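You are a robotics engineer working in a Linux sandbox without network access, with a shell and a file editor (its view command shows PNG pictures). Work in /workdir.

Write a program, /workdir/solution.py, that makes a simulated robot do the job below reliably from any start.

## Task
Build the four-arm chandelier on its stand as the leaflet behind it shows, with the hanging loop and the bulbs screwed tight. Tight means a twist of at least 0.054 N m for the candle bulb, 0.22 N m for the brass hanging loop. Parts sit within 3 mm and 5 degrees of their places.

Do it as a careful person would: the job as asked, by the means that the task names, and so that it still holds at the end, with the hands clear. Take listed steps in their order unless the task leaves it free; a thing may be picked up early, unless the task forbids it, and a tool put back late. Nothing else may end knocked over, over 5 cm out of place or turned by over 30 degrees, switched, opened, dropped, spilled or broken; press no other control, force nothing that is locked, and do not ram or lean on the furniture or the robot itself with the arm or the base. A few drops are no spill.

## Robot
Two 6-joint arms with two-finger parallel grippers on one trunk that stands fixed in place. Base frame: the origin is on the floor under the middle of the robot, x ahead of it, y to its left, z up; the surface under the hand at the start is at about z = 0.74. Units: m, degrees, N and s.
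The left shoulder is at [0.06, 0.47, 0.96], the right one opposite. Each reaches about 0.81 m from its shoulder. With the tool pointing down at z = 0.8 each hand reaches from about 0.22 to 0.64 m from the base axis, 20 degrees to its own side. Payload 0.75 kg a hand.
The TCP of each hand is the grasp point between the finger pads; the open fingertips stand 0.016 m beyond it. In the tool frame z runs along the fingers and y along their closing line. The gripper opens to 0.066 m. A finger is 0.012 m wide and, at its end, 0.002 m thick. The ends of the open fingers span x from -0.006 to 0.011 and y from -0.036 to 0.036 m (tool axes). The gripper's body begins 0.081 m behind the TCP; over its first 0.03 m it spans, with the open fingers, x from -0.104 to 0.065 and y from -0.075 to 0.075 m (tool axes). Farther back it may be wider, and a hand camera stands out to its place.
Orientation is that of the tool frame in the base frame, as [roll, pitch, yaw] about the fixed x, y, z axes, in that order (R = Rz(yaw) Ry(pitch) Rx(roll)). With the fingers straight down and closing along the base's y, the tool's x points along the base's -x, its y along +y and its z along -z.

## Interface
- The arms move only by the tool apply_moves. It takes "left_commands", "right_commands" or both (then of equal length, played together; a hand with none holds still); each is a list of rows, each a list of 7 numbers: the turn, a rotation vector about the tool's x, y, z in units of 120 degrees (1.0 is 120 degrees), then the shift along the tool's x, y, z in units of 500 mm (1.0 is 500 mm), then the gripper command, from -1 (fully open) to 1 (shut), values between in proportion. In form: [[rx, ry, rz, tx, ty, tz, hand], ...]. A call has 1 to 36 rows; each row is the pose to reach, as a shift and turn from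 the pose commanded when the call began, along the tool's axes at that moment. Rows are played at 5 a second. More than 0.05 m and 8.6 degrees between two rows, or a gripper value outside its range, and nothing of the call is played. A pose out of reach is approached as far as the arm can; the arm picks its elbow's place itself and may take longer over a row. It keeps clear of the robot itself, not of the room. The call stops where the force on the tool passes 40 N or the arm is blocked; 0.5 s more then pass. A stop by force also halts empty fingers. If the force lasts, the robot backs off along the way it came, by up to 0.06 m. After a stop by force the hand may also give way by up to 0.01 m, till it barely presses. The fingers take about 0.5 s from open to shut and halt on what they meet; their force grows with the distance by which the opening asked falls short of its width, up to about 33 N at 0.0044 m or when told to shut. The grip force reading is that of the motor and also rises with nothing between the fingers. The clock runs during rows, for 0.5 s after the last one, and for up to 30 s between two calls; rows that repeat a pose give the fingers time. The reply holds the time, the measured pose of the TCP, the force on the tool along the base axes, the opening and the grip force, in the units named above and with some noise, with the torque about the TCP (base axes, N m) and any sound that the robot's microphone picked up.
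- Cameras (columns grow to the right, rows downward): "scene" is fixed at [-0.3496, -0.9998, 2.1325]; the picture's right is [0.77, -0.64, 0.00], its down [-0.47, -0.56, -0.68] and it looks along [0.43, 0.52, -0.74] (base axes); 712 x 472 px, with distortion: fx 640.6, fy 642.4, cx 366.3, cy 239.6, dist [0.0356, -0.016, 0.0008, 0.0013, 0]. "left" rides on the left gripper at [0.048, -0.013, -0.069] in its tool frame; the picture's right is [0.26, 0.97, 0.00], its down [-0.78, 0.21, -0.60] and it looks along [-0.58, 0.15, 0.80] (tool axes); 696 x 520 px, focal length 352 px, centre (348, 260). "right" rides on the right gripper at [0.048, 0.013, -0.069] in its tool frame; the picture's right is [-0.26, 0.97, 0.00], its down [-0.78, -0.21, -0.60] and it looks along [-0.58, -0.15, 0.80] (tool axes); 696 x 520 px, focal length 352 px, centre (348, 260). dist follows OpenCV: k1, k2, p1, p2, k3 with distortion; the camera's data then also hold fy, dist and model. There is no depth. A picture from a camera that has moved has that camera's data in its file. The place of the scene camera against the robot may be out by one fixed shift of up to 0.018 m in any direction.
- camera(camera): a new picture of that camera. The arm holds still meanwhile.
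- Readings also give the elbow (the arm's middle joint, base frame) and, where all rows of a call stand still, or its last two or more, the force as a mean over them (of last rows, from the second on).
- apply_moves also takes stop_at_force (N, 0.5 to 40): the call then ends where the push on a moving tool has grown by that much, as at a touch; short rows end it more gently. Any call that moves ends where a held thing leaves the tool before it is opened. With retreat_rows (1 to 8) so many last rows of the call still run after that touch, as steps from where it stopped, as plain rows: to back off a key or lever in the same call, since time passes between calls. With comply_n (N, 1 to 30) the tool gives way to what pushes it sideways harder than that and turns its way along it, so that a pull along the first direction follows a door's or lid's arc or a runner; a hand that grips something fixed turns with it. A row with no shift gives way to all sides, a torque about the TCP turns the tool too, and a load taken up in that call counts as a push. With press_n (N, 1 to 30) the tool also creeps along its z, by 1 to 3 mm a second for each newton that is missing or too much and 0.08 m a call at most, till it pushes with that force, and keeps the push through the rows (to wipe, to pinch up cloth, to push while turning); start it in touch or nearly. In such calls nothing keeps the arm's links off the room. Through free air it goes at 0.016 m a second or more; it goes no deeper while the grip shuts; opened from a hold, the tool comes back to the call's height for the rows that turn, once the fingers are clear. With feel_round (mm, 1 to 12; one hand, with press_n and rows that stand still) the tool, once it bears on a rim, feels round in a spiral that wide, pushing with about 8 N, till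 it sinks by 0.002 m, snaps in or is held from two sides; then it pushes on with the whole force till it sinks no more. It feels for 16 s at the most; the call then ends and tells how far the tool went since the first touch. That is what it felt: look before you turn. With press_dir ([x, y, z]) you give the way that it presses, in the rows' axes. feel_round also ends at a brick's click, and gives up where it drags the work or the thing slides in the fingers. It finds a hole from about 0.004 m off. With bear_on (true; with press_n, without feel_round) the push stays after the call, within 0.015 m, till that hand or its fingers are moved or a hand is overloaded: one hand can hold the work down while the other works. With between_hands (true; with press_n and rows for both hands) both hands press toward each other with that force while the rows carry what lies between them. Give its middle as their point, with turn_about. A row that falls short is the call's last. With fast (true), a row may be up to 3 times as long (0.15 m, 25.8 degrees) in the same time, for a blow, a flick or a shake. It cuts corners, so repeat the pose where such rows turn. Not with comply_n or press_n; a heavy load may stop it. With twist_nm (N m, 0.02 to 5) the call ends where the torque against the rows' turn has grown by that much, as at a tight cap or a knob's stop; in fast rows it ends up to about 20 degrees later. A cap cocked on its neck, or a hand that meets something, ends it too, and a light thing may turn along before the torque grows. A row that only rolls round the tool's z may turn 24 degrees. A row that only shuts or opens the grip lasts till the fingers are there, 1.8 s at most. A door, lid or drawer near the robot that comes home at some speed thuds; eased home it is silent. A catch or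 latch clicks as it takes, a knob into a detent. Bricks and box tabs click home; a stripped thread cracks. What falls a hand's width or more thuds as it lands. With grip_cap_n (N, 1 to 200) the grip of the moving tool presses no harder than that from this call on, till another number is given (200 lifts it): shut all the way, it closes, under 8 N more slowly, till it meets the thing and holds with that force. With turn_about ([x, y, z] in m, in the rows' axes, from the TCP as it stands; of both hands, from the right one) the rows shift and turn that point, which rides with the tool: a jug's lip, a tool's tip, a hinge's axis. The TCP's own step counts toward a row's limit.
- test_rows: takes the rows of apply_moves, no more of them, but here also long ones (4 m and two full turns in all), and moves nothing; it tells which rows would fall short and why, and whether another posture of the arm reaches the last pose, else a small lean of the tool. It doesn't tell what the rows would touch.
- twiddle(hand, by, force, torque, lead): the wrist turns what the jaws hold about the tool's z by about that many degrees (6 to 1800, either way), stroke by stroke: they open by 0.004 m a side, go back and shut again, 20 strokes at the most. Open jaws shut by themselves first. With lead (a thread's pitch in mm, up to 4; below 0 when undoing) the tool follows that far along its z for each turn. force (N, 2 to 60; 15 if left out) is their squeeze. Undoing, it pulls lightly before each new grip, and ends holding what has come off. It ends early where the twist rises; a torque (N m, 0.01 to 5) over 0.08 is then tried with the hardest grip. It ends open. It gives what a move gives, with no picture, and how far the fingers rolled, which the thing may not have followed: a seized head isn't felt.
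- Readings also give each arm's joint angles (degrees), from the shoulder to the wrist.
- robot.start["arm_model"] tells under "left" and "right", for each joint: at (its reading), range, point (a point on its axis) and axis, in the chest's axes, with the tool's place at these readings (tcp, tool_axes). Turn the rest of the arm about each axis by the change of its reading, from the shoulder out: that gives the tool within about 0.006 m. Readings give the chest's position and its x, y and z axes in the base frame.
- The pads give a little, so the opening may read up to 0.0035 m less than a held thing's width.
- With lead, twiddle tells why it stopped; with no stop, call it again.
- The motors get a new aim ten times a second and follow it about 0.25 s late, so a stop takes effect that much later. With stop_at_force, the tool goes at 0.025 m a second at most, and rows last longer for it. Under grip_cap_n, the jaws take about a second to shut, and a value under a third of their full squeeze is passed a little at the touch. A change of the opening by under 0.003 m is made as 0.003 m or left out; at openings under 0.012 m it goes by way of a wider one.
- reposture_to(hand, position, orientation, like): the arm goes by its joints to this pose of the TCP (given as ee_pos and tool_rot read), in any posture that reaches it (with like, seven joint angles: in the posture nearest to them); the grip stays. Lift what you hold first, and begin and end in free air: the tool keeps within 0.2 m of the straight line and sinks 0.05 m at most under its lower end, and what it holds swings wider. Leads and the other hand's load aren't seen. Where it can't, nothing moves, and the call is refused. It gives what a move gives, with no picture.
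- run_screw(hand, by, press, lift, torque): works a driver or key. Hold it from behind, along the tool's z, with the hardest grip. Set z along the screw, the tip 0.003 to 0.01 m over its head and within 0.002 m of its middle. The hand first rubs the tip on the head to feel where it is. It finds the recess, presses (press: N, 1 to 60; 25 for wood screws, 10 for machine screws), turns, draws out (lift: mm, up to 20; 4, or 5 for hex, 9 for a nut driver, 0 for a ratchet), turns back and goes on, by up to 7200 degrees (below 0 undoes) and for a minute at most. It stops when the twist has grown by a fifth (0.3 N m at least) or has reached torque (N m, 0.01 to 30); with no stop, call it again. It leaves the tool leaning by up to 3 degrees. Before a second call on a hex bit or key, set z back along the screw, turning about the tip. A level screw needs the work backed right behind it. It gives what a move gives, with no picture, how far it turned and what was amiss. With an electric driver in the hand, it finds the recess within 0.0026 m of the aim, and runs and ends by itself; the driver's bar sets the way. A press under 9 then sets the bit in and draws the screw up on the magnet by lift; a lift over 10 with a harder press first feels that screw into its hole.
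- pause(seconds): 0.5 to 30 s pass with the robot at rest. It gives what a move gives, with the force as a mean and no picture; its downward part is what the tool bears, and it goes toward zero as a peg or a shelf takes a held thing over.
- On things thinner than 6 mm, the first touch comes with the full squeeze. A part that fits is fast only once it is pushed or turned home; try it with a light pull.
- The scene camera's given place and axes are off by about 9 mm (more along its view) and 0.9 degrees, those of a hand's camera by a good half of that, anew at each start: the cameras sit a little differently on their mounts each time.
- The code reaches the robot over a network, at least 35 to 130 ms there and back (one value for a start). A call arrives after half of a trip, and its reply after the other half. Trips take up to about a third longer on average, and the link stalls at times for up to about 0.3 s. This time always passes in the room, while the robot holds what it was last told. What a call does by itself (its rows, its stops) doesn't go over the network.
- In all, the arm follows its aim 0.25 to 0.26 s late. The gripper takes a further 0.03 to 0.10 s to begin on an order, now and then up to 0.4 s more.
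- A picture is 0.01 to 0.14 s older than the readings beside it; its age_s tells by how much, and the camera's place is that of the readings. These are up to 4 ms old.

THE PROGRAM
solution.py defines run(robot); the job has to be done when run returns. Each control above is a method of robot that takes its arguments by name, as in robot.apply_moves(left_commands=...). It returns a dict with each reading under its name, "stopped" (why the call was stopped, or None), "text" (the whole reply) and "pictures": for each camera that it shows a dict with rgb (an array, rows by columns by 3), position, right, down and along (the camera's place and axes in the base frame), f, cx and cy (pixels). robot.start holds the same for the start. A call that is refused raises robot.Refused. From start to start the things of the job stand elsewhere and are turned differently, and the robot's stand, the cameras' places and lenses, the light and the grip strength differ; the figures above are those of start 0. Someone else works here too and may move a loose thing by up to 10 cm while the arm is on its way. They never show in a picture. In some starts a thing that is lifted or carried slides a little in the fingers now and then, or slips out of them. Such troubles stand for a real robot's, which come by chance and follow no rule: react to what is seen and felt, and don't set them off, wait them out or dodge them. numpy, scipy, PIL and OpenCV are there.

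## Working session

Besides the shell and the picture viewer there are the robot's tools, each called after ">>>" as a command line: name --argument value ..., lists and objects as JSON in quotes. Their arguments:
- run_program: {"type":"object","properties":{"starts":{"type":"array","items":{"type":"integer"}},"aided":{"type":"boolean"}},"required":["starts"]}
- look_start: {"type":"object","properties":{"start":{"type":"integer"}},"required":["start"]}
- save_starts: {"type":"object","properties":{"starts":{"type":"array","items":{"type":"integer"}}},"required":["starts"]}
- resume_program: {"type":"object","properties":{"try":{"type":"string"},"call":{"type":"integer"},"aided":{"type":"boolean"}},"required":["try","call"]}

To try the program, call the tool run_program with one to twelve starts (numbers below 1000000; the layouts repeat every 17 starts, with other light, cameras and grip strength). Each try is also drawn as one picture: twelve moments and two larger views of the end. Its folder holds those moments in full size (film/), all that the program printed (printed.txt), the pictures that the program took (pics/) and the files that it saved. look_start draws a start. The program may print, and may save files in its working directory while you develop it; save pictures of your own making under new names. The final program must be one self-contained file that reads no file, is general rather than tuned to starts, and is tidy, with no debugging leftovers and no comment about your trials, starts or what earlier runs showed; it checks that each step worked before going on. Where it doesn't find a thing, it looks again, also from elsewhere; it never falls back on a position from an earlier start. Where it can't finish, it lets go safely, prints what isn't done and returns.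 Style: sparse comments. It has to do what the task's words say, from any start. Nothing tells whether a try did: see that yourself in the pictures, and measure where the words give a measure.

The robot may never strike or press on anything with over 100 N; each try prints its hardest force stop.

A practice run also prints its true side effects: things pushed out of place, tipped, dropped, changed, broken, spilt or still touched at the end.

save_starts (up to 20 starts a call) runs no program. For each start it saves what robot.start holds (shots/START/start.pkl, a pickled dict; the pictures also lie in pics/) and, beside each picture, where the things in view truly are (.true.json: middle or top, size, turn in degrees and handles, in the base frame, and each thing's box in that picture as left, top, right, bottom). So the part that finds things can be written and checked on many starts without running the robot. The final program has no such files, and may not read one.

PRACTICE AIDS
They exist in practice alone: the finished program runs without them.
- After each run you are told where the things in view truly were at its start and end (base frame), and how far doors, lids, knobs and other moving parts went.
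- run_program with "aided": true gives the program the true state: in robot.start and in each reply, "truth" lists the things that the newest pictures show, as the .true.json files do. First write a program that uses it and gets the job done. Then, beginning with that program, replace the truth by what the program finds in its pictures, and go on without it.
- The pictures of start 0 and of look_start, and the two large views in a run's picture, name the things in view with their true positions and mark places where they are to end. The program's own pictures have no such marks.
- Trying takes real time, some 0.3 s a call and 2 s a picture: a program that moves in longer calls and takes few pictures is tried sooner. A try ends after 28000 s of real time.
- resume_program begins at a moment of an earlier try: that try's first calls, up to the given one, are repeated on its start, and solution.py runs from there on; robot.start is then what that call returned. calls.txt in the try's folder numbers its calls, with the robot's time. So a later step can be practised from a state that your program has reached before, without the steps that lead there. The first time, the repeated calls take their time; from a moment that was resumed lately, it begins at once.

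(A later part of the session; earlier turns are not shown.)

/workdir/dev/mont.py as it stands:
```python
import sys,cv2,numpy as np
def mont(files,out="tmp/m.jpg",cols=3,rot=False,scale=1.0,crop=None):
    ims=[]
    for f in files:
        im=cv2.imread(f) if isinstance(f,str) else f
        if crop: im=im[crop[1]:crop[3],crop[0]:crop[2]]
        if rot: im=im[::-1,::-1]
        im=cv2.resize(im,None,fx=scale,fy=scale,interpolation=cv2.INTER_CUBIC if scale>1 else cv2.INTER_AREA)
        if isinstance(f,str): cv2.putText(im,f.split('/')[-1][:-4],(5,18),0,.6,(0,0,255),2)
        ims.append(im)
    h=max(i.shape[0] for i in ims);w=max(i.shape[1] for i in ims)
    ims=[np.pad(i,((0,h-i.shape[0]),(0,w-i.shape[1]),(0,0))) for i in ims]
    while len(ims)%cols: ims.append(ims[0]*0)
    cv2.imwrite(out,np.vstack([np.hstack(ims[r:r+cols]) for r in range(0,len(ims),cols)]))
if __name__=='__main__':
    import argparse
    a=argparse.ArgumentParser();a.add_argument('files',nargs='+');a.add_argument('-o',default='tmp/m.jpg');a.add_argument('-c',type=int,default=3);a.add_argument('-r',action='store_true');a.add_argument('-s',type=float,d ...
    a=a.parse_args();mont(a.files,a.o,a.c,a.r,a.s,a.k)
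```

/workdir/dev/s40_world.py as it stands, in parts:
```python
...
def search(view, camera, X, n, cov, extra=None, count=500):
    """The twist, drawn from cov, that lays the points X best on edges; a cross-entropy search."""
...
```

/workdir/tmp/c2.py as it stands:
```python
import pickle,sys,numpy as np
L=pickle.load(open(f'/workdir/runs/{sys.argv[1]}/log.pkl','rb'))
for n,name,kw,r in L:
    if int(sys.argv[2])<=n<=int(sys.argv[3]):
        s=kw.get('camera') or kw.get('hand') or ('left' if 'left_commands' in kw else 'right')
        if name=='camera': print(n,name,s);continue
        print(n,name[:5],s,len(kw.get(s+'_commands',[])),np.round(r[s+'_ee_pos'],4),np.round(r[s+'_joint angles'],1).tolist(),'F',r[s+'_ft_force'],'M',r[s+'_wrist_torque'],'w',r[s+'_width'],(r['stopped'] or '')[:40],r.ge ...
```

```bash
cd /workdir/dev; cat s50_find.py; cat devrun.py devtools.py lib.py
```

```text
# ---------------------------------------------------------------- finding things

WOOD, GREEN = np.array([0.13, 0.24]), np.array([-0.14, 0.04])


def tints(view):
    """Logarithms of red to green, green to blue, and of the brightness."""
    r, g, b = np.log(cv2.GaussianBlur(view.rgb, (0, 0), 1).astype(np.float32) + 8).transpose(2, 0, 1)
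    return np.dstack([r - g, g - b, g])


def colour_cast(views):
    """The shift of tint that lays the commonest colours on those of the tray and the table."""
    pixels = np.vstack([tints(v)[::3, ::3].reshape(-1, 3) for v in views])
    counts = np.histogram2d(*pixels[pixels[:, 2] > 4.2, :2].T, 200, [(-0.5, 0.5)] * 2)[0]
    counts = ndimage.gaussian_filter(counts, 2)
    shifts = np.indices((49, 49)).reshape(2, -1).T - 24
    score = np.prod([counts[tuple((shifts + int(100) + (c * 200).astype(int)).T)] for c in (WOOD, GREEN)], axis=0)
    return shifts[score.argmax()] / 200


def near(tint, centre, widths):
    return np.exp(-0.5 * (((tint[..., :2] - centre) / widths) ** 2).sum(-1)).astype(np.float32)


def tray_hint(view, tray):
    """Scores a guess by wood inside the tray's rim and the table's green outside."""
    tint = tints(view)[..., :2] - view.hand.cast
    wood = cv2.GaussianBlur(near(tint, WOOD, (0.04, 0.05)) - near(tint, GREEN, (0.05, 0.04)), (0, 0), 2)
    grid = np.mgrid[-0.19:0.2:0.02, -0.47:0.48:0.02, 0:1].reshape(3, -1).T
    depth = (tray.shape.high[:2] - np.abs(grid[:, :2])).min(1)
    X = apply(tray.pose(), grid[depth < 0.06])
    sign = np.sign(depth[depth < 0.06]).astype(np.float32)
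    return lambda project: (lambda u: 2 * (view.sample(wood, u) * view.holds(u) * sign).mean(1))(project(X))


def ramp(x, low, high):
    return np.clip((x - low) / (high - low), 0, 1)


def paints(view):
    """For each paint, how much every second pixel looks like it."""
    tint = tints(view)[::2, ::2] - [*view.hand.cast, 0]
    red, yellow, light = tint.transpose(2, 0, 1)
    wood = near(tint, WOOD, (0.03, 0.04)) > 0.5
    light = light - (np.median(light[wood]) if wood.sum() > 500 else 5.1)
    white = ramp(-np.abs(red - 0.01), -0.08, -0.05) * ramp(-np.abs(yellow - 0.06), -0.18, -0.13) * ramp(light, -0.6, -0.3)
    glare = np.maximum(ramp(light, 0.25, 0.4), view.rgb[::2, ::2, 1] > 250)
    brass = np.maximum(ramp(yellow - 0.5 * red, 0.24, 0.36) * ramp(red, -0.1, -0.02), 0.8 * glare)
    black = ramp(-light, 0.6, 0.9)
    paper = cv2.morphologyEx(1.0 * (np.abs(red) < 0.07) * (light > 0.12), cv2.MORPH_CLOSE, np.ones((9, 9)))
    ivory = ramp(-np.abs(red - 0.015), -0.1, -0.07) * ramp(-np.abs(yellow - 0.1), -0.22, -0.17)
    return {"white": white, "ivory": ivory, "paper": paper, "brass": brass, "arm": np.maximum(brass, black),
            "body": np.max([brass, black, ramp(red - 0.3 * yellow, 0.1, 0.15)], axis=0),
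            "teal": ramp(-red, 0.25, 0.4) * ramp(-yellow, -0.2, -0.1),
            "amber": ramp(red, 0.2, 0.32) * ramp(yellow, 0.5, 0.8)}


def sphere(count):
    z = np.linspace(-1, 1, count + 2)[1:-1]
    angle = np.arange(count) * np.pi * (3 - 5 ** 0.5)
    return np.c_[np.cos(angle) * np.sqrt(1 - z * z), np.sin(angle) * np.sqrt(1 - z * z), z]


SIGHTS = sphere(160)


@lru_cache(None)
def stencil(kind, sight):
    """Edge points, their normals and points within the outline, as seen from one side."""
    shape, way = SHAPES[kind], SIGHTS[sight]
    eye, across = shape.middle + 0.3 * way, np.linalg.svd(way[None])[2][1:].T
    X, N = shape.contour(eye)
    keep = spaced(X @ across + 0.3, N @ across, shape.reach / 25)
    keep = keep[~hidden(X[keep], eye, [shape.distance])]
    edges = farthest(np.c_[X[keep], N[keep] * 2 * MM], 80)
    skin = shape.skin[np.argsort(-shape.skin @ way)]
    skin = skin[spaced(skin @ across + 0.3, np.ones((len(skin), 2)), shape.reach / 20)]
    margin = cKDTree(X[keep] @ across).query(skin @ across)[0]
    return edges[:, :3], edges[:, 3:], farthest(skin[margin >= np.median(margin)], 24)


@lru_cache(None)
def rests(kind):
    """The ways in which a part can lie on level ground, standing first."""
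    shape, rng, found = SHAPES[kind], np.random.default_rng(0), [ry(1.0 if kind == "arm" else 0)]
    arms = shape.hull - shape.skin.mean(0)
    for R in LYING[kind]:
        for size in np.geomspace(6, 0.3, 12):
            tries = Rotation.from_rotvec(rng.normal(size=(40, 3)) * [1, 1, 0] * size * DEG).as_matrix() @ R
            R = max([R, *tries], key=lambda R: (arms @ R[2]).min())
        found.append(R)
    return found


class Finder:
    """Looks for parts in a set of views whose cameras are known."""
    STEP = 5 * MM

    def __init__(self, world, views):
        self.world, self.views = world, views
        self.cameras = [world.tray.pose() @ v.over_tray for v in views]
        self.paints = [{name: (255 * p).astype(np.uint8) for name, p in paints(v).items()} for v in views]
        self.free = [self.beside_fingers(v, c) for v, c in zip(views, self.cameras)]
        if world.leaflet is None:
            world.leaflet = self.leaflet()
        for k, free in enumerate(self.free):
            free[self.sheet(k, world.leaflet) > 0] = 0
        for thing in world.things(world.tray):
            self.cover(thing)

    @staticmethod
    def beside_fingers(view, camera):
        pixels = np.mgrid[:view.size[1]:4, :view.size[0]:4][::-1].transpose(1, 2, 0)
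        rays = np.insert((pixels - view.centre) / view.f, 2, 1, axis=2)
        fingers = view.fingers()
        free = np.min([fingers(apply(camera, rays * depth)) for depth in np.arange(0.012, 0.11, 0.004)], axis=0) > MM
        return free.repeat(2, 0).repeat(2, 1).astype(np.uint8)

    def sheet(self, k, T):
        corners = LEAFLET.middle + LEAFLET.half * [[-1, -1, -1], [-1, 1, -1], [-1, 1, 1], [-1, -1, 1]]
        u, depth = self.views[k].project(self.cameras[k], apply(T, corners))
        mask = np.zeros_like(self.free[k])
        return cv2.fillPoly(mask, [(u * 8).astype(np.int32)], 255, cv2.LINE_AA, 4) if depth.min() > 0.02 else mask

    def leaflet(self):
        papers = [(p["paper"] / np.float32(128) - 1) * free for p, free in zip(self.paints, self.free)]

        def standing(p):
            return self.world.tray.pose() @ pose((p[0], p[1], TABLE - TRAY), rz(p[2] * 100) @ ry(p[3] * 100))

        def cost(p):
            return -sum((self.sheet(k, standing(p)) * paper).sum() for k, paper in enumerate(papers))

        best = min(([0.23, y, 0, 0.25] for y in np.arange(-0.2, 0.2, 0.05)), key=cost)
        for _ in range(2):
            simplex = np.vstack([best, best + 0.03 * np.eye(4)])
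            best = minimize(cost, best, method="Nelder-Mead", options={"initial_simplex": simplex, "maxfev": 150}).x
        return standing(best)

    def cover(self, thing):
        for view, camera, free in zip(self.views, self.cameras, self.free):
            u, depth = view.project(camera, apply(thing.pose(), thing.shape.skin))
            u, depth = u[view.holds(u, 0)], depth[view.holds(u, 0)]
            if len(u):
                mask = np.zeros_like(free)
                mask[tuple((u[:, ::-1] / 2).astype(int).T)] = 1
                size = int(min(2 * MM * view.f / np.median(depth), 15))
                free[cv2.morphologyEx(mask, cv2.MORPH_CLOSE, np.ones((size | 1,) * 2, np.uint8)) > 0] = 0

    def read(self, k, image, u):
        at = (np.clip(u, 0, self.views[k].size - 2) / 2 + 0.25).astype(int)
        return image[at[..., 1], at[..., 0]] * self.views[k].holds(u)

    def painted(self, kind, X, size=3):
        """How well all views agree that the part's paint is at these points."""
        seen, total = 0, 0.2
        for k, view in enumerate(self.views):
            u = view.project(self.cameras[k], X)[0]
            free = self.read(k, self.free[k], u)
            paint = cv2.blur(cv2.dilate(self.paints[k][PAINT[kind]] * self.free[k], np.ones((size, size))), (size, size))
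            seen, total = seen + free * self.read(k, paint, u) / 255, total + free
        return seen / total

    def likeness(self, kind, poses, blur=None):
        """Scores poses by paint, and by edges within blur of the outline's if that is given."""
        middles = poses[:, :3, :3] @ SHAPES[kind].middle + poses[:, :3, 3]
        sums = np.zeros((4, len(poses)))
        for k, (view, camera) in enumerate(zip(self.views, self.cameras)):
            u, depth = view.project(camera, middles)
            shown = np.flatnonzero(view.holds(u, -20) & (depth > 0.03))
            if not len(shown):
                continue
            T, weight = poses[shown], np.minimum(0.35 / depth[shown], 1.5) ** 2
            sights = (np.einsum("ni,nij->nj", camera[:3, 3] - middles[shown], T[:, :3, :3]) @ SIGHTS.T).argmax(1)
            used, index = np.unique(sights, return_inverse=True)
            edges, normals, faces = (np.array(a) for a in zip(*[stencil(kind, s) for s in used]))
            turns = T[:, :3, :3].transpose(0, 2, 1)
            u = view.project(camera, faces[index] @ turns + T[:, None, :3, 3])[0]
            free = self.read(k, self.free[k], u)
            sums[:2, shown] += weight * np.mean([free * self.read(k, self.paints[k][PAINT[kind]], u) / 255, free], axis=2)
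            if blur:
                u, depth = view.project(camera, edges[index] @ turns + T[:, None, :3, 3])
                gaps = view.gaps(u, normals[index] @ (turns @ camera[:3, :2]))
                free = self.read(k, self.free[k], u)
                close = np.exp(-0.5 * gaps ** 2 / (0.9 ** 2 + (blur * view.f / np.maximum(depth, 0.03)) ** 2))
                sums[2:, shown] += weight * np.mean([free * close, free], axis=2)
        paint, edges = sums[0::2] / (sums[1::2] + 0.15)
        return edges * ramp(paint, -0.2, 0.8) if blur else paint

    def grounded(self, kind, turns, points):
        """Poses with the part's core over these points and its lowest point on the tray or the table."""
        poses = np.tile(np.eye(4), (len(points), 1, 1))
        poses[:, :3, :3], poses[:, :3, 3] = turns, points - turns @ (np.array(CORE[kind]) * MM)
        for T in np.array_split(poses, len(poses) // 2000 + 1):
            X = SHAPES[kind].hull @ T[:, :3, :3].transpose(0, 2, 1) + T[:, None, :3, 3]
            T[:, 2, 3] += (self.world.ground(X) - X[..., 2]).max(1)
        return poses

    def guesses(self, kind, rest, grid):
        core = rest[2] @ (np.array(CORE[kind]) * MM) - (SHAPES[kind].hull @ rest[2]).min()
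        grid = grid + UP * (self.world.ground(grid) + core - grid[:, 2])[:, None]
        paint = self.painted(kind, grid)
        grid = grid[np.argsort(-paint)[:min((paint > 0.45).sum(), 1200)]]
        period = SYMMETRY.get(kind, 0) if abs(rest[2, 2]) > 0.99 else 180 if kind == "sleeve" else 360
        yaws = np.arange(0, max(period, 1), 7.5 if kind in ("arm", "body") else 15)
        inside, outward = self.world.tray_edge(grid)
        brink = np.abs(inside) < SHAPES[kind].reach
        poses = [np.zeros((0, 4, 4))]
        for tilt in (0,) if kind == "body" else (0, 11, 22, 33):
            chosen = brink | (tilt == 0)
            if chosen.any():
                tilts = Rotation.from_rotvec(np.cross(UP, outward[chosen]) * tilt * DEG).as_matrix()
                for yaw in yaws:
                    T = self.grounded(kind, tilts @ rz(yaw) @ rest, grid[chosen])
                    poses.append(T[self.likeness(kind, T) > 0.5])
        return np.vstack(poses)

    def refined(self, kind, T):
        rng, middle = np.random.default_rng(0), SHAPES[kind].middle
        for size in (1, 0.6, 0.35):
            twists = rng.normal(size=(120, 6)) * spread((3, 3, 1), (3, 3, 6)) * size
            twists[0] = 0
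            poses = np.tile(T, (120, 1, 1))
            poses[:, :3, :3] = Rotation.from_rotvec(twists[:, 3:]).as_matrix() @ T[:3, :3]
            poses[:, :3, 3] = apply(T, middle) + twists[:, :3] - poses[:, :3, :3] @ middle
            scores = self.likeness(kind, poses, 1.5 * MM * size)
            T = poses[scores.argmax()]
        return T

    def polished(self, kind, start):
        """The pose fitted to the edges in all views, and how well it fits."""
        T, prior = start, np.diag(spread(3, 4) ** -2)
        for widths in ((2.5, 2, 1.5), (1.5, 1.3)):
            outlines = [(Outline(v, SHAPES[kind], T, self.world.things(), c), c) for v, c in zip(self.views, self.cameras)]
            outlines = [(o, c) for o, c in outlines if len(o) >= 10]
            for width in widths:
                H, b = prior, -prior @ twist_between(start, T)
                for outline, camera in outlines:
                    rows, offsets, weights = outline.measure(camera, T, width)
                    rows = rows @ about(T[:3, 3])
                    H, b = H + rows.T @ (rows * weights[:, None]), b + rows.T @ (weights * offsets)
                T = nudged(T, np.linalg.solve(H, b))
        support = sum(len(o) * o.support(c, T) for o, c in outlines) / (sum(len(o) for o, _ in outlines) + 10)
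        if kind in ("pan", "plate"):
            bore = self.painted(kind, apply(T, Lathe.ring(12) * 7.6 * MM + UP * (11 if kind == "plate" else 1.5) * MM), 1)
            support += (bore.mean() - 0.6) * (0.25 if kind == "plate" else -0.25)
        return support * ramp(self.likeness(kind, T[None])[0], -0.2, 0.75), T

    def candidates(self, kind, attitudes, grid, count):
        found = []
        for rest in rests(kind)[attitudes]:
            poses = self.guesses(kind, rest, grid)
            scores = np.concatenate([self.likeness(kind, T, 2.2 * MM) for T in np.array_split(poses, len(poses) // 2000 + 1)])
            middles = poses[:, :3, :3] @ SHAPES[kind].middle + poses[:, :3, 3]
            for _ in range(count):
                if scores.max(initial=0) > 0.3:
                    best = scores.argmax()
                    score, T = self.polished(kind, self.refined(kind, poses[best]))
                    found.append((score - 0.04 * (rest is not rests(kind)[0]), T, kind))
                    scores[norm(middles - middles[best]) < min(0.8 * SHAPES[kind].reach, 0.025)] = 0
        return found

    def vacant(self, kind, T):
        X = apply(T, SHAPES[kind].skin[::3])
        return all(np.mean(placed(t.shape, t.pose())(X) < 1.5 * MM) < 0.2 for t in self.world.things(self.world.tray))

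    def stand(self, thing, T):
        """Takes a found pose over; what is nearly upright on the ground stands on it."""
        ground = self.world.ground(T[:3, 3])
        if lean(T) < 5 and abs(T[2, 3] - ground) < 3 * MM and thing.kind != "arm":
            loose = 0.1 if thing.kind == "body" else 1
            thing.put(pose((*T[:2, 3], ground), rz(heading(T[:, 0]))), spread((1.5, 1.5, 0.6 * loose), (loose, loose, 2)))
        else:
            X = apply(T, thing.shape.hull)
            sunk = (self.world.ground(X) - X[:, 2]).max()
            thing.put(shifted(T, UP * sunk * (abs(sunk) < 4 * MM)), spread((1.5, 1.5, 1), 2))

    def find(self, things, grid):
        """Gives the best fitting poses over the grid to those of the things that have none."""
        for group in (("body",), ("baluster", "bead"), ("plate", "pan"), ("arm",), ("bulb", "sleeve"), ("loop",)):
            pool = []
            for attitudes, enough in ((slice(1), 0.62), (slice(1, None), 0.45), (slice(None), 0.42)):
                missing = [t for t in things if t.kind in group and not t.known]
                for kind, count in Counter(t.kind for t in missing).items():
                    pool += self.candidates(kind, attitudes, grid, count + 3)
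                if DEBUG and missing: print('  ',group,enough,[(k[:3],round(float(s),2),round(lean(T)),*(T[:2,3]*1000).astype(int).tolist()) for s,T,k in sorted(pool,key=lambda e:-e[0]) if s>.3])
                for score, T, kind in sorted(pool, key=lambda entry: -entry[0]):
                    thing = next((t for t in missing if t.kind == kind and not t.known), None)
                    if thing and score > enough and self.vacant(kind, T):
                        self.stand(thing, T)
                        thing.score=score
                        self.cover(thing)
import pickle,time,os,sys,traceback
class Tap:
    """dev: records calls"""
    def __init__(s,robot): s.r=robot;s.start=robot.start;s.log=[];s.n=0;s.Refused=robot.Refused;s.t=robot.start.get('t',0);s.pic=0;s.truth=None
    def __getattr__(s,name):
        if name.startswith('__'): raise AttributeError(name)
        f=getattr(s.r,name)
        def call(**kw):
            s.n+=1
            try: r=f(**kw)
            except s.Refused as e: note('REFUSED',name,str(e)[:300]);raise
            s.t=r.get('t',s.t)
            q={k:v for k,v in r.items() if k!='pictures'}
            q['pictures']={c:{k:v for k,v in p.items() if k!='rgb'} for c,p in r.get('pictures',{}).items()}
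            if r.get('stopped') or 'as far as the arm' in r['text']: note('STOP',name,{k:v for k,v in kw.items() if 'commands' not in k},r.get('stopped'),'|',r['text'][:230].replace('\n',' '))
            if r.get('sound'): note('SOUND',r['sound'])
            s.log.append((s.n,name,kw,q));return r
        return call
    def save(s): pickle.dump(s.log,open('log.pkl','wb'))
def fm(w):
    if isinstance(w,np.ndarray): return str(w.real.round(2) if w.dtype==complex else (w/U6).round(1) if w.shape==(6,) else w.round(4))
    return f'{w:.4f}' if isinstance(w,float) else str(w)
TAP=None
def note(*w):
    with open("log.txt","a") as f: print(f"[{TAP.t:4.0f} #{TAP.n}]",*map(fm,w),file=f)
def show(t,T=None):
    sd=np.sqrt(np.diag(t.belief.cov)[t.ids])/U6
    return f"{t.kind} {(t.value[:3,3]*1000).round(1)} {(turn_vector(t.value[:3,:3])/DEG).round(1) if T is None else (twist_between(T,t.value)/U6).round(1)} sd {sd.round(1)}"
class _P(pickle.Pickler):
    def persistent_id(s,o): return 'robot' if isinstance(o,Tap) else ('shape',next(k for k,v in SHAPES.items() if v is o)) if isinstance(o,Shape) and o is not FINGERTIP else None
class _U(pickle.Unpickler):
    def persistent_load(s,p): return s.robot if p=='robot' else SHAPES[p[1]]
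    def find_class(s,m,n): return globals()[n] if n in globals() and not m.startswith(('numpy','scipy','builtins')) else super().find_class(m,n)
def checkpoint(robot,state,name):
    sys.modules.setdefault(World.__module__,type(sys)('m')).__dict__.update(globals())
    with open(f'cp_{robot.n}.pkl','wb') as f: _P(f).dump((robot.n,state))
    note('CHECKPOINT',name)
def restore(robot,path):
    with open(path,'rb') as f:
        u=_U(f);u.robot=robot;robot.n,state=u.load();return state
_look,_absorb=Hand.look,World.absorb
def look(self):
    v=_look(self);v.n=TAP.n;return v
Hand.look=look
def absorb(self,view,hint=None):
    if SNAP and not hasattr(view,'outlines'):
        sys.modules.setdefault(World.__module__,type(sys)('m')).__dict__.update(globals())
        with open(f'b_{view.n}.pkl','wb') as f: _P(f).dump((self,view.hand,view.q,view.width,cv2.imencode('.png',view.rgb)[1],view.f,view.centre))
    sup=_absorb(self,view,hint)
    cv2.imwrite(f'v_{view.n}.jpg',drawn(view),[1,88])
    if VERBOSE: note('   look',view.n,view.hand.side,fmt(sup))
    return sup
World.absorb=absorb
SNAP=VERBOSE=True
RESUME=None
STOP_AFTER=None
class Enough(Exception): pass
class DevJob(Job):
    def mount(self,kind):
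        if STOP_AFTER and STOP_AFTER(self,kind): raise Enough
        checkpoint(TAP,self,f'mount {kind} {self.count(kind)}');super().mount(kind)
    def bring_body(self):
        checkpoint(TAP,self,'body');super().bring_body()
    def make_room(self):
        checkpoint(TAP,self,'room');super().make_room();self.prepared=True
    def find(self,views,points):
        before=[p for p in self.world.parts if not p.known]
        super().find(views,points)
        for p in before: note('found' if p.known else 'MISSING',p.kind,*([p.pose()[:3,3],'lean',round(float(lean(p.pose())),1),'yaw',round(float(heading(p.pose()[:,0]))),'score',round(float(p.score),2)] if p.known else []))
def run(robot):
    global TAP
    TAP=Tap(robot);job=restore(TAP,RESUME) if RESUME else DevJob(TAP)
    try:
        try:
            if not getattr(job,'prepared',0): job.prepare()
            job.assemble()
        except (Trouble,robot.Refused) as trouble:
            print(f"Giving up: {trouble}.")
        checkpoint(TAP,job,'end');job.finish()
    except Enough: pass
    except Exception: traceback.print_exc(file=sys.stdout)
    TAP.save();note('cpu',time.process_time())
np.set_printoptions(precision=3,suppress=True,linewidth=200)
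U6=np.array([MM]*3+[DEG]*3)
NAMES={'curved brass arm':'arm','amber bead':'bead','brass drip pan':'pan','teal baluster':'baluster','brass clamping plate':'plate','brass chandelier body':'body','ivory candle sleeve':'sleeve'}
def truth_things(truth):
    out=[]
    for t in truth:
        k=NAMES.get(t['name'])
        if not k: continue
        R=rz(t['yaw']);c=np.array(t['centre'])
        p=c-R@[.0485 if k=='arm' else 0,0,0];p[2]=t['foot_top_z'][0]+(.002 if k=='arm' else 0)
        out.append([k,pose(p,R@ry(1 if k=='arm' else 0)@rz(45 if k=='body' else 0))])
    return out
def drawn(view,scale=1,gam=.8,flip=True):
    im=(255*(view.rgb[:,:,::-1]/255.)**gam).astype(np.uint8);im=cv2.resize(im,None,fx=scale,fy=scale,interpolation=cv2.INTER_CUBIC)
    for t,o in getattr(view,'outlines',{}).items():
        for u in o.seen(view.camera(),t.pose())[1]: cv2.circle(im,tuple(np.round(((u+.5)*scale-.5)*8).astype(int).tolist()),6,(255,0,255),-1,cv2.LINE_AA,3)
    return im[::-1,::-1].copy() if flip else im
def fmt(sup): return ' '.join(f'{t.kind[:3]}{s:.2f}' for t,s in sup.items())
def load_views(path,H):
    import pickle
    L=pickle.load(open(path,'rb'));V=[]
    for n,kw,r in L:
        if n=='camera' and kw['camera'] in H:
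            s=kw['camera'];p=dict(r['pictures'][s]);p['rgb']=cv2.imdecode(p['rgb'],1);V.append(View(H[s],p))
        elif 'left_width' in r:
            for s in H:H[s].width=r[s+'_width']
    return V,L[0][2]
import pickle,sys,json,os,time,glob
for f in sorted(glob.glob('/workdir/dev/s[0-9][0-9]_*.py')): exec(compile(open(f).read(),f,'exec'))
sys.path.insert(0,'/workdir/dev')
from mont import mont
exec(open('/workdir/dev/devtools.py').read())

class _U(pickle.Unpickler):
    def persistent_load(s,p): return None if p=='robot' else SHAPES[p[1]]
    def find_class(s,m,n): return globals()[n] if n in globals() and not m.startswith(('numpy','scipy','builtins')) else Job if n=='DevJob' else super().find_class(m,n)
def snap(run,n):
    with open(f'/workdir/runs/{run}/b_{n}.pkl','rb') as f: world,hand,q,width,png,f_,centre=_U(f).load()
    v=View.__new__(View);Picture.__init__(v,dict(rgb=cv2.imdecode(png,1),f=f_,cx=centre[0]+.5,cy=centre[1]+.5));v.hand,v.q,v.width=hand,q,width
    return world,hand,v
def cp(run,n):
    with open(f'/workdir/runs/{run}/cp_{n}.pkl','rb') as f: return _U(f).load()[1]
def tile(ims,c=2,path='/workdir/tmp/m.jpg'):
    ims=ims+[ims[0]*0]*(-len(ims)%c);cv2.imwrite(path,np.vstack([np.hstack(ims[k:k+c]) for k in range(0,len(ims),c)]))
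def plot(x,y,c=None,title='',xl=None,yl=None,size=(420,300)):
    W,H=size;im=np.full((H,W,3),255,np.uint8);xl=xl or (np.min(x),np.max(x)+1e-9);yl=yl or (np.min(y),np.max(y)+1e-9)
    f=lambda a,b:(int(40+(a-xl[0])/(xl[1]-xl[0])*(W-50)),int(H-20-(b-yl[0])/(yl[1]-yl[0])*(H-40)))
    for t in np.linspace(0,1,5):
        a,b=xl[0]+t*(xl[1]-xl[0]),yl[0]+t*(yl[1]-yl[0])
        cv2.line(im,f(a,yl[0]),f(a,yl[1]),(220,)*3);cv2.line(im,f(xl[0],b),f(xl[1],b),(220,)*3)
        cv2.putText(im,f'{a:.3g}',(f(a,0)[0]-15,H-5),0,.35,0);cv2.putText(im,f'{b:.3g}',(0,f(0,b)[1]+4),0,.35,0)
    for k,(a,b) in enumerate(zip(x,y)): cv2.circle(im,f(a,b),2,(0,0,220) if c is None or c[k]>0 else (220,0,0) if c[k]<0 else (0,160,0),-1)
    cv2.putText(im,title,(45,13),0,.45,0);return im
```

```bash
cd /workdir; cat tmp/f1.py; cat tmp/f4.py; cat dev/fake.py; grep -h -B6 -A3 "regrip width" runs/023_start*/printed.txt | cut -c1-170 | head -40
```

```text
exec(open('dev/lib.py').read())
rows=[]
for d in sorted(glob.glob('runs/023_start*')):
    L=pickle.load(open(d+'/log.pkl','rb'));cmd={};q={};w={}
    for n,name,kw,r in L:
        if 'left_ee_pos' not in r: continue
        now={s:inverse(s,pose(r[s+'_ee_pos'],Rotation.from_euler('xyz',r[s+'_tool_rot'],degrees=True).as_matrix())) for s in SHOULDER}
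        if name=='reposture_to': cmd[kw['hand']]=pose(kw['position'],Rotation.from_euler('xyz',kw['orientation'],degrees=True).as_matrix())
        elif name=='apply_moves':
            s='left' if 'left_commands' in kw else 'right'
            if r['stopped'] or 'as far as' in r['text']: cmd.pop(s,None)
            elif s in cmd:
                R=np.array(kw[s+'_commands']);Ts=cmd[s]@pose(R[:,3:6]*.5,Rotation.from_rotvec(R[:,:3]*120*DEG).as_matrix())
                rows.append(dict(run=d[9:],n=n,s=s,c0=inverse(s,cmd[s]),cs=inverse(s,Ts),q0=q[s],q=now[s],w=r[s+'_width'],g=r[s+'_grip_force'],t=r['t']))
                cmd[s]=Ts[-1]
        q=now
pickle.dump(rows,open('tmp/fr.pkl','wb'));print(len(rows))
exec(open('dev/lib.py').read())
R=pickle.load(open('tmp/fr.pkl','rb'))
S=[r for r in R if len(r['cs'])>=4 and r['w']>.02]
def feats(r):
    q=r['q'];s=r['s'];T=forward(s,q);reach=norm((T[:3,3]-T[:3,2]*.1-SHOULDER[s])[:2]);el=(ry(q[1])@UPPER_ARM)[0]
    return reach+el,reach-el
good=[]
for r in S:
    cs=np.vstack([r['c0'],r['cs']]);d=cs[-1]-cs[max(len(cs)-5,0)];dq=r['q']-r['q0']
    if (np.abs(d[[1,2,4]])>.8).all() and (np.sign(d)==np.sign(dq))[[1,2,4]].all() and (np.abs(dq[[1,2,4]])>.8).all(): r['sg']=np.sign(d);r['d']=d;r['last']=cs[-1]-cs[-3];good.append(r)
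print(len(good))
E_=np.array([r['cs'][-1]-r['q'] for r in good]);sg=np.array([r['sg'] for r in good]);F=np.array([feats(r) for r in good]);Q=np.array([r['q'] for r in good])
res=E_.copy()
for j in range(6):
    x=F[:,0] if j==1 else F[:,1] if j==2 else 0*F[:,0]
    A=np.c_[x*0+1,x,sg[:,j],sg[:,j]*x];w=np.ones(len(A))
    for _ in range(6):
        c=np.linalg.lstsq(A*w[:,None],E_[:,j]*w,rcond=None)[0];res[:,j]=E_[:,j]-A@c;w=1/np.sqrt(1+(res[:,j]/.3)**2)
    print(j,c,'mad',1.48*np.median(abs(res[:,j])))
ok=(np.abs(res)<1.5).all(1)
print(np.corrcoef(res[ok].T))
D=np.array([twist_between(forward(r['s'],r['q']),forward(r['s'],r['q']+e)) for r,e in zip(good,res)])
H=rz(-np.array([MIRROR[r['s']]*r['q'][0] for r in good]));D=np.c_[np.einsum('nij,nj->ni',H,D[:,:3])*1000,np.einsum('nij,nj->ni',H,D[:,3:])/DEG]
print('cart sd',D[ok].std(0));print(np.corrcoef(D[ok].T))
for lo,hi in((20,55),(55,80),(80,105),(105,140)):
    m=ok&(Q[:,2]>lo)&(Q[:,2]<hi);print(lo,m.sum(),res[m].std(0),D[m].std(0))
for run in sorted({(r['run'],r['s']) for r in good}):
    m=ok&np.array([(r['run'],r['s'])==run for r in good])
    if m.sum()>20: print(run,m.sum(),D[m].mean(0).round(2),D[m].std(0).round(2))
"""kinematic fake: planner test"""
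exec(open('/workdir/dev/lib.py').read())
import traceback
def fm(w):
    if isinstance(w,np.ndarray): return str((w/U6).round(1) if w.shape==(6,) else w.round(3))
    return f'{w:.3f}' if isinstance(w,float) else str(w)
class Fake:
    class Refused(Exception): pass
    def __init__(s):
        s.T={'left':upright('left',np.array([.34,.08,1.0])),'right':upright('right',np.array([.32,-.27,1.1]))};s.w={'left':OPEN,'right':OPEN};s.t=0;s.n=0;s.start=s.reply();s.grip={'left':0,'right':0};s.turned=0;s.mingap=1
    def reply(s,stopped=None,tw=0):
        r={'stopped':stopped,'text':'','t':s.t}
        for k,T in s.T.items():
            r[k+'_ee_pos']=T[:3,3];r[k+'_tool_rot']=Rotation.from_matrix(T[:3,:3]).as_euler('xyz',degrees=True);r[k+'_width']=s.w[k];r[k+'_wrist_torque']=T[:3,2]*tw
        return r
    def reposture_to(s,hand,position,orientation,like): s.t+=.8;return s.reply()
    def apply_moves(s,**kw):
        side='left' if 'left_commands' in kw else 'right';rows=np.array(kw[side+'_commands']);T0=s.T[side];s.t+=len(rows)*.2+.6;s.n+=1
        for r in rows:
            s.T[side]=T0@pose(r[3:6]*.5,turn(r[:3]*120*DEG));q=inverse(side,s.T[side])
            if norm(forward(side,q)[:3,3]-s.T[side][:3,3])>1e-4 or (q<JOINTS[0]-6).any() or (q>JOINTS[1]+5).any(): print('   !! range',side,q.round(1))
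        s.w[side]=max((1-rows[-1,6])/2*OPEN,s.grip[side]-.0015)
        if 'twist_nm' in kw:
            s.turned+=len(rows)*(20 if len(rows)<18 else 10)
            if s.turned>900: s.turned=0;s.tw=True
        tw=.5*getattr(s,'tw',0)
        if rows[-1,6]<.9: s.tw=False
        return s.reply(tw=tw)
class FakeJob(Job):
    def __init__(s,robot,L):
        super().__init__(robot);s.L=L;s.robot=robot;s.looks=0
        for h in s.hands: h.lead*=0;h.command=robot.T[h.side]
    def survey(s,jitter=0):
        if s.tray.known: return
        s.tray.put(s.L['tray'],spread(1,1));s.world.leaflet=s.L['leaflet']
        for k,T in s.L['parts']:
            if k=='pan' and lean(T)>150 and not os.environ.get('FLIP'): T=pose((*T[:2,3],TRAY))
            t=next(p for p in s.world.parts if p.kind==k and not p.known);Finder.stand(s,t,T)
        for t in s.world.parts:
            if not t.known: t.put(pose((.33,.02,TRAY)),spread(1,1))
        s.robot.t+=45
    def seek(s,kinds):
        for p in s.world.parts:
            if not p.known:
                p.known=True;s.robot.t+=9
                if p is s.body: p.value=p.value@pose(R=rz(heading(p.value[:3,3]-SHOULDER['right'])+45+s.rng.normal()*12))
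    def look(s,hand): s.looks+=1;return {t:1. for t in s.world.things()}
    def grasp(s,hand,part,G,width):
        s.robot.grip[hand.side]=width;super().grasp(hand,part,G,width)
    def put(s,hand,place,twin,drop):
        if not place.final: note('   SPOT',hand.load.kind,place.pose()[:3,3]);s.relays+=1
        P=place.pose()@twin@inv(hand.load.value);note('   put slope',round(float(lean(P@pose(R=DOWN)))),hand.load.kind,hand.side,'drop',drop,'q',hand.joints_for(P).round().tolist())
        return super().put(hand,place,twin,drop)
    def travel(s,hand,T):
        if not hand.partner.load and T is not s.home[hand]: s.park(hand.partner)
        room=s.room(hand,partner=True);p=room.route(hand.joints_for(T));g=room.gap(*hand.balls(np.vstack([hand.q,p]),max(hand.width,hand.asked),hand.load))
        if g.min()<.003: note('   tight route',g[0],g.min(),g[-1])
        if len(p)>30: note('   long route',len(p))
        if not hand.exact: hand.anchor()
        hand.follow(p)
    relays=0
    def fetch(s,parts,seats,hands=None):
        ok=super().fetch(parts,seats,hands)
        if not ok and os.environ.get('WHY'):
            for part in parts:
                holds,widths=grips(part.kind);print('WHY',part.kind,part.middle().round(3),'axis',part.pose()[:3,2].round(2),'x',part.pose()[:3,0].round(2))
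                for hand in s.hands:
                    room=s.room(hand,snug=[part]);T=levelled(part.kind,part.pose())
                    a=room.takes(part.kind,holds,widths,T,False)[0].min(1);b=room.takes(part.kind,holds,widths,T)[0].min(1)
                    c=s.room(hand,without=s.world.parts,snug=[]).takes(part.kind,holds,widths,T)[0].min(1)
                    print(' ',hand.side,'ik',{k:round(float(v),1) for k,v in enumerate(a) if np.isfinite(v)},'\n   bare',{k:round(float(v),1) for k,v in enumerate(c) if np.isfinite(v)},'\n   all',{k:round(float(v),1) for k,v in enumerate(b) if np.isfinite(v)})
                    if hand is s.right or part.kind=='arm':
                        a=room.takes(part.kind,holds,widths,T,False)[0];c=s.room(hand,without=s.world.parts,snug=[]).takes(part.kind,holds,widths,T)[0]
                        for o in s.world.parts:
                            d=s.room(hand,without=[x for x in s.world.parts if x is not o],snug=[part]).takes(part.kind,holds,widths,T)[0]
                            if np.isfinite(d).sum()<np.isfinite(c).sum(): print('   blocker',o.kind,o.middle().round(3),np.isfinite(c).sum(),'->',np.isfinite(d).sum())
                    if seats and hand is s.right: print('   direct',{k:round(float(v),1) for k,v in enumerate(s.direct(hand,part,holds,widths,seats)[0]) if np.isfinite(v)})
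            raise RuntimeError
        return ok
def note(*w):
    if w[0] in QUIET: return
    print(f'[{R.t:4.0f} {time.process_time()-t0:5.1f}]',*map(fm,w))
QUIET=('watch','shut','grasp','probe','down','rests','stroke','  step')
for n in sys.argv[1:]:
    print('=== layout',n);t0=time.process_time()
    R=Fake();J=FakeJob(R,pickle.load(open(f'/workdir/tmp/lay{n}.pkl','rb')))
    try: J.prepare();J.assemble()
    except Exception: traceback.print_exc(file=sys.stdout)
    J.finish();print('SUMMARY',n,'fitted',len(J.fitted),'sim',round(R.t),'calls',R.n,'looks',J.looks,'relays',J.relays,'cpu',round(time.process_time()-t0))
[1301 #712] probe bulb 0 miss 0.0006 depth 0.0115
[1302 #713] down bulb height -0.0028 drop 0
[1312 #716]      settle [-0.037 -2.048  0.205] q [-0.41 -0.21  0.22  0.19 -0.09 -0.49]
[1313 #717]      settle [ 0.363 -1.445 -0.001] q [-0.19 -0.02  0.02 -0.1   0.03 -0.15]
[1314 #718]      settle [-0.228  0.671  0.001] q [ 0.19  0.08 -0.1  -0.14  0.14  0.25]
[1315 #719]      settle [-0.129  0.366 -0.1  ] q [ 0.01  0.08 -0.07  0.1   0.1  -0.13]
[1322 #721] regrip width 0.0000
Trying again: the bulb does not get tight.
[1324 #723] CHECKPOINT mount bulb 0
[1324 #723] plan bulb right cost 0.0000 take 0.0000 grip 7 fit
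--
[1348 #737] probe bulb 0 miss 0.0004 depth 0.0119
[1350 #738] down bulb height -0.0014 drop 0
[1360 #741]      settle [ 0.912  0.373 -0.888] q [-0.01  0.16 -0.01  0.02 -0.28 -0.02]
[1360 #742]      settle [ 0.315 -0.732  2.131] q [-0.13 -0.38  0.03  0.   -0.01 -0.24]
[1361 #743]      settle [-0.594 -0.315 -1.886] q [ 0.04  0.25  0.08 -0.09  0.04  0.07]
[1362 #744]      settle [-0.591  0.086 -1.383] q [ 0.08  0.18  0.06 -0.05  0.03  0.09]
[1369 #746] regrip width 0.0000
Trying again: the bulb does not get tight.
[1372 #748] CHECKPOINT mount bulb 0
[1372 #748] plan bulb right cost 2.3097 take 0.0597 grip 6 fit
--
[1398 #765]      settle [0.996 0.292 2.262] q [-0.   -0.04 -0.4  -0.01  0.08  0.2 ]
[1399 #766]      settle [0.593 0.094 1.862] q [-0.04  0.   -0.37  0.09  0.19 -0.14]
[1400 #767] probe bulb 0 miss 0.0020 depth 0.0072
[1401 #768] down bulb height 0.0006 drop 0
[1412 #772]      settle [ 0.703 -1.151  0.279] q [-0.13 -0.04  0.02 -0.06 -0.08  0.02]
[1414 #773]      settle [0.108 0.256 0.48 ] q [ 0.03  0.06 -0.19 -0.01  0.16  0.07]
[1420 #775] regrip width 0.0000
Trying again: the bulb does not get tight.
[1423 #777] CHECKPOINT mount bulb 0
[1435 #783]    look 779 right tra0.63 bod0.22 arm0.22 arm0.03 arm0.18 bal0.62 pan0.14 pan0.16 pan0.22 sle0.14 sle0.04 fin0.99 fin0.88
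```

```bash
cd /workdir; cat > tmp/w1.py <<'E'
import re,glob,collections,numpy as np
for key in ('watch','grasp','rests'):
    d=collections.defaultdict(list)
    for f in glob.glob('runs/023_start*/printed.txt'):
        for l in open(f):
            m=re.search(r'\] '+key+r' (\w+) (?:support |\d )?([\d.]+) ',l)
            if m: d[m[1]].append(float(m[2]))
    for k,v in d.items(): print(key,k,len(v),np.sort(v)[:8].round(2),'median',np.median(v).round(2))
E
python tmp/w1.py
```

```text
watch bead 15 [0.78 0.78 0.82 0.85 0.86 0.86 0.86 0.88] median 0.88
watch pan 81 [0.16 0.4  0.43 0.48 0.5  0.51 0.56 0.57] median 0.75
watch arm 183 [0. 0. 0. 0. 0. 0. 0. 0.] median 0.8
watch plate 20 [0.44 0.45 0.49 0.55 0.56 0.63 0.63 0.68] median 0.78
watch baluster 17 [0.68 0.68 0.69 0.69 0.7  0.73 0.77 0.78] median 0.79
watch loop 15 [0.   0.76 0.76 0.77 0.77 0.78 0.8  0.8 ] median 0.8
watch sleeve 24 [0.64 0.69 0.72 0.74 0.76 0.77 0.77 0.77] median 0.83
watch bulb 25 [0.68 0.68 0.7  0.71 0.74 0.76 0.77 0.78] median 0.83
grasp bead 8 [0.45 0.54 0.57 0.66 0.69 0.77 0.78 0.89] median 0.68
grasp pan 40 [0.   0.23 0.33 0.39 0.41 0.43 0.5  0.54] median 0.74
grasp body 30 [0.04 0.08 0.08 0.12 0.14 0.31 0.4  0.64] median 0.86
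grasp arm 74 [0.01 0.03 0.03 0.03 0.04 0.04 0.07 0.07] median 0.68
grasp plate 10 [0.42 0.5  0.58 0.61 0.71 0.74 0.91 0.92] median 0.73
grasp baluster 7 [0.48 0.72 0.73 0.78 0.83 0.83 0.91] median 0.78
grasp loop 6 [0.72 0.75 0.8  0.82 0.84 0.85] median 0.81
grasp sleeve 8 [0.79 0.81 0.85 0.86 0.87 0.88 0.89 0.89] median 0.87
grasp bulb 8 [0.82 0.83 0.9  0.92 0.93 0.94 0.94 0.95] median 0.92
rests bead 11 [0.57 0.7  0.74 0.88 0.89 0.94 0.95 0.95] median 0.94
rests pan 41 [0.02 0.05 0.07 0.08 0.09 0.09 0.09 0.11] median 0.72
rests arm 72 [0.   0.03 0.04 0.04 0.07 0.07 0.07 0.08] median 0.24
rests plate 8 [0.51 0.64 0.72 0.75 0.79 0.82 0.91 0.92] median 0.77
rests baluster 9 [0.07 0.72 0.74 0.75 0.76 0.79 0.8  0.82] median 0.76
rests loop 8 [0.48 0.81 0.81 0.81 0.82 0.82 0.84 0.86] median 0.82
rests sleeve 8 [0.38 0.54 0.61 0.76 0.81 0.89 0.9  0.94] median 0.78
rests bulb 7 [0.11 0.39 0.74 0.84 0.84 0.85 0.92] median 0.84
```

```bash
cd /workdir; d=$(grep -l "regrip width" runs/023_start*/printed.txt); echo $d; awk -F'#' '{split($2,a,"]"); if (a[1]>=700 && a[1]<=725) print}' $d | cut -c1-220; r=$(basename $(dirname $d)); python tmp/c2.py $r 711 722 | cut -c1-220; ls runs/$r/v_7[0-4]*
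```

```text
runs/023_start2/printed.txt
[1273 #702]    look 698 left tra0.56 arm0.34 arm0.20 arm0.22 arm0.28 pla0.30 bal0.25 bea0.08 loo0.28 pan0.18 pan0.12 pan0.12 sle0.10 sle0.23 sle0.20 bul0.85 fin0.98 fin0.98
[1273 #702]    look 700 left tra0.76 arm0.23 arm0.37 arm0.22 pla0.20 bal0.12 bea0.14 loo0.20 pan0.15 pan0.36 sle0.20 bul0.81 bul0.68 fin0.99 fin0.89
[1273 #702]    look 702 left tra0.56 arm0.36 arm0.18 arm0.29 arm0.23 pla0.36 bal0.21 bea0.17 loo0.21 pan0.22 pan0.14 pan0.17 pan0.31 sle0.02 sle0.20 bul0.15 bul0.85 fin0.96 fin0.92
[1273 #702]    look 698 left tra0.73 bod0.59 arm0.24 arm0.23 arm0.26 arm0.10 pla0.50 bal0.86 bea0.73 loo0.45 pan0.18 pan0.29 pan0.13 pan0.15 sle0.00 sle0.01 sle0.42 fin0.98 fin0.98
[1273 #702]    look 700 left tra0.90 bod0.36 arm0.22 arm0.23 arm0.21 arm0.18 pla0.31 bal0.71 bea0.72 loo0.37 pan0.09 pan0.18 pan0.11 sle0.00 sle0.05 sle0.19 bul0.79 fin0.99 fin0.89
[1273 #702]    look 702 left tra0.78 bod0.66 arm0.29 arm0.25 arm0.23 pla0.47 bal0.75 bea0.70 loo0.39 pan0.08 pan0.30 sle0.26 bul0.14 bul0.85 fin0.96 fin0.92
[1273 #702] found body [ 0.427 -0.229  0.752] lean 0.1000 yaw 66 score 0.6000
[1273 #702] MISSING bulb
[1273 #702] CHECKPOINT mount bulb 0
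[1273 #702] deliver bulb right 0.0116 fit
[1290 #705]    look 705 right tra0.56 bod0.62 arm0.08 arm0.04 arm0.07 pla0.82 bal0.59 bea0.74 loo0.54 pan0.00 pan0.18 pan0.01 sle0.10 bul0.81
[1290 #705] watch bulb 0.8079 [ 0.1  0.   0.1 -0.   0.1 -0. ]
[1294 #706]      settle [-0.457  0.943  0.679] q [ 0.17 -0.12  0.01 -0.    0.01  0.25]
[1294 #707]    look 707 right tra0.43 bod0.62 arm0.13 arm0.04 arm0.01 pla0.84 bal0.48 bea0.75 pan0.16 sle0.07 bul0.84
[1294 #707] watch bulb 0.8359 [ 0.   0.  -0.1 -0.1  0.  -0. ]
[1296 #708]      settle [ 1.162 -0.902  1.959] q [-0.21 -0.1  -0.28 -0.01  0.22 -0.15]
[1297 #709]      settle [ 0.766  1.317 -1.155] q [ 0.16  0.42 -0.27 -0.01  0.06  0.22]
[1298 #710]      settle [-0.14  -0.28  -1.444] q [-0.02  0.09  0.18 -0.04 -0.21  0.05]
[1299 #711]      settle [-0.438 -0.381 -0.137] q [-0.04 -0.1   0.15  0.02 -0.07  0.01]
[1301 #712] probe bulb 0 miss 0.0006 depth 0.0115
[1302 #713] down bulb height -0.0028 drop 0
[1312 #716]      settle [-0.037 -2.048  0.205] q [-0.41 -0.21  0.22  0.19 -0.09 -0.49]
[1313 #717]      settle [ 0.363 -1.445 -0.001] q [-0.19 -0.02  0.02 -0.1   0.03 -0.15]
[1314 #718]      settle [-0.228  0.671  0.001] q [ 0.19  0.08 -0.1  -0.14  0.14  0.25]
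[1315 #719]      settle [-0.129  0.366 -0.1  ] q [ 0.01  0.08 -0.07  0.1   0.1  -0.13]
[1322 #721] regrip width 0.0000
[1324 #723] CHECKPOINT mount bulb 0
[1324 #723] plan bulb right cost 0.0000 take 0.0000 grip 7 fit
[1329 #725]    look 725 right tra0.76 bul0.94 bul0.95
[1329 #725] grasp bulb support 0.9421 moved [ 0.   0.1 -0.   0.  -0.   0. ]
711 apply right 2 [ 0.3777 -0.3379  0.9565] [22.6, 0.1, 0.0, 110.1, -0.1, 69.0, -122.6] F [-1.6, -0.3, 2.1] M [0.09, -0.21, -0.02] w 0.0339  
712 apply right 6 [ 0.3776 -0.3375  0.9424] [22.6, 1.1, 0.0, 111.8, -0.1, 66.4, -122.5] F [1.6, -0.1, 4.9] M [-0.13, 0.34, 0.03] w 0.0339  
713 apply right 2 [ 0.3775 -0.3379  0.9386] [22.6, 1.4, 0.0, 112.1, -0.1, 65.8, -122.5] F [1.3, 1.7, 6.0] M [-0.14, 0.33, -0.07] w 0.0339  
714 apply right 36 [ 0.3774 -0.3366  0.9339] [22.4, 2.0, 0.0, 112.5, 0.7, 65.1, 157.2] F [10.9, 4.3, 0.5] M [-0.18, 0.27, 0.06] w 0.0339  
715 apply right 2 [ 0.3778 -0.3371  0.9339] [22.4, 2.0, 0.0, 112.5, 0.5, 65.0, 157.2] F [7.2, 2.4, -1.8] M [0.06, 0.1, 0.04] w 0.0499  
716 apply right 2 [ 0.3777 -0.3356  0.9372] [23.1, 1.9, 0.0, 111.9, -0.2, 65.9, 158.2] F [0.3, -0.3, -8.2] M [0.23, -0.28, 0.03] w 0.0499  
717 apply right 2 [ 0.3773 -0.3362  0.9374] [22.9, 1.7, 0.0, 112.1, 0.0, 65.8, 157.9] F [11.1, 6.2, 0.7] M [-0.19, 0.27, 0.0] w 0.0499  
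718 apply right 2 [ 0.3779 -0.3383  0.9374] [22.5, 1.6, 0.0, 112.2, 0.1, 65.7, 157.5] F [4.3, 3.3, -0.2] M [-0.18, 0.25, -0.02] w 0.0499  
719 apply right 2 [ 0.3778 -0.338   0.9375] [22.7, 1.6, 0.0, 112.2, -0.1, 65.7, 157.8] F [-5.3, -3.6, 1.1] M [0.01, 0.16, 0.0] w 0.0499  
720 apply right 14 [ 0.3773 -0.3375  0.9366] [22.8, 1.8, 0.0, 112.1, -0.3, 65.9, -154.4] F [-4.6, -2.5, 1.2] M [-0.04, 0.3, -0.07] w 0.0499  
721 apply right 2 [ 0.3781 -0.3377  0.9364] [22.8, 1.9, 0.0, 112.0, -0.4, 65.9, -154.9] F [-3.9, -2.8, -0.4] M [0.12, -0.06, 0.04] w 0.0  
722 apply right 4 [ 0.3782 -0.3375  0.9364] [22.8, 1.9, 0.0, 112.0, -0.4, 65.8, -154.9] F [0.2, -0.5, -2.0] M [0.15, -0.16, -0.04] w 0.0461  
runs/023_start2/v_700.jpg
runs/023_start2/v_702.jpg
runs/023_start2/v_705.jpg
runs/023_start2/v_707.jpg
runs/023_start2/v_72.jpg
runs/023_start2/v_725.jpg
runs/023_start2/v_730.jpg
runs/023_start2/v_732.jpg
runs/023_start2/v_734.jpg
```

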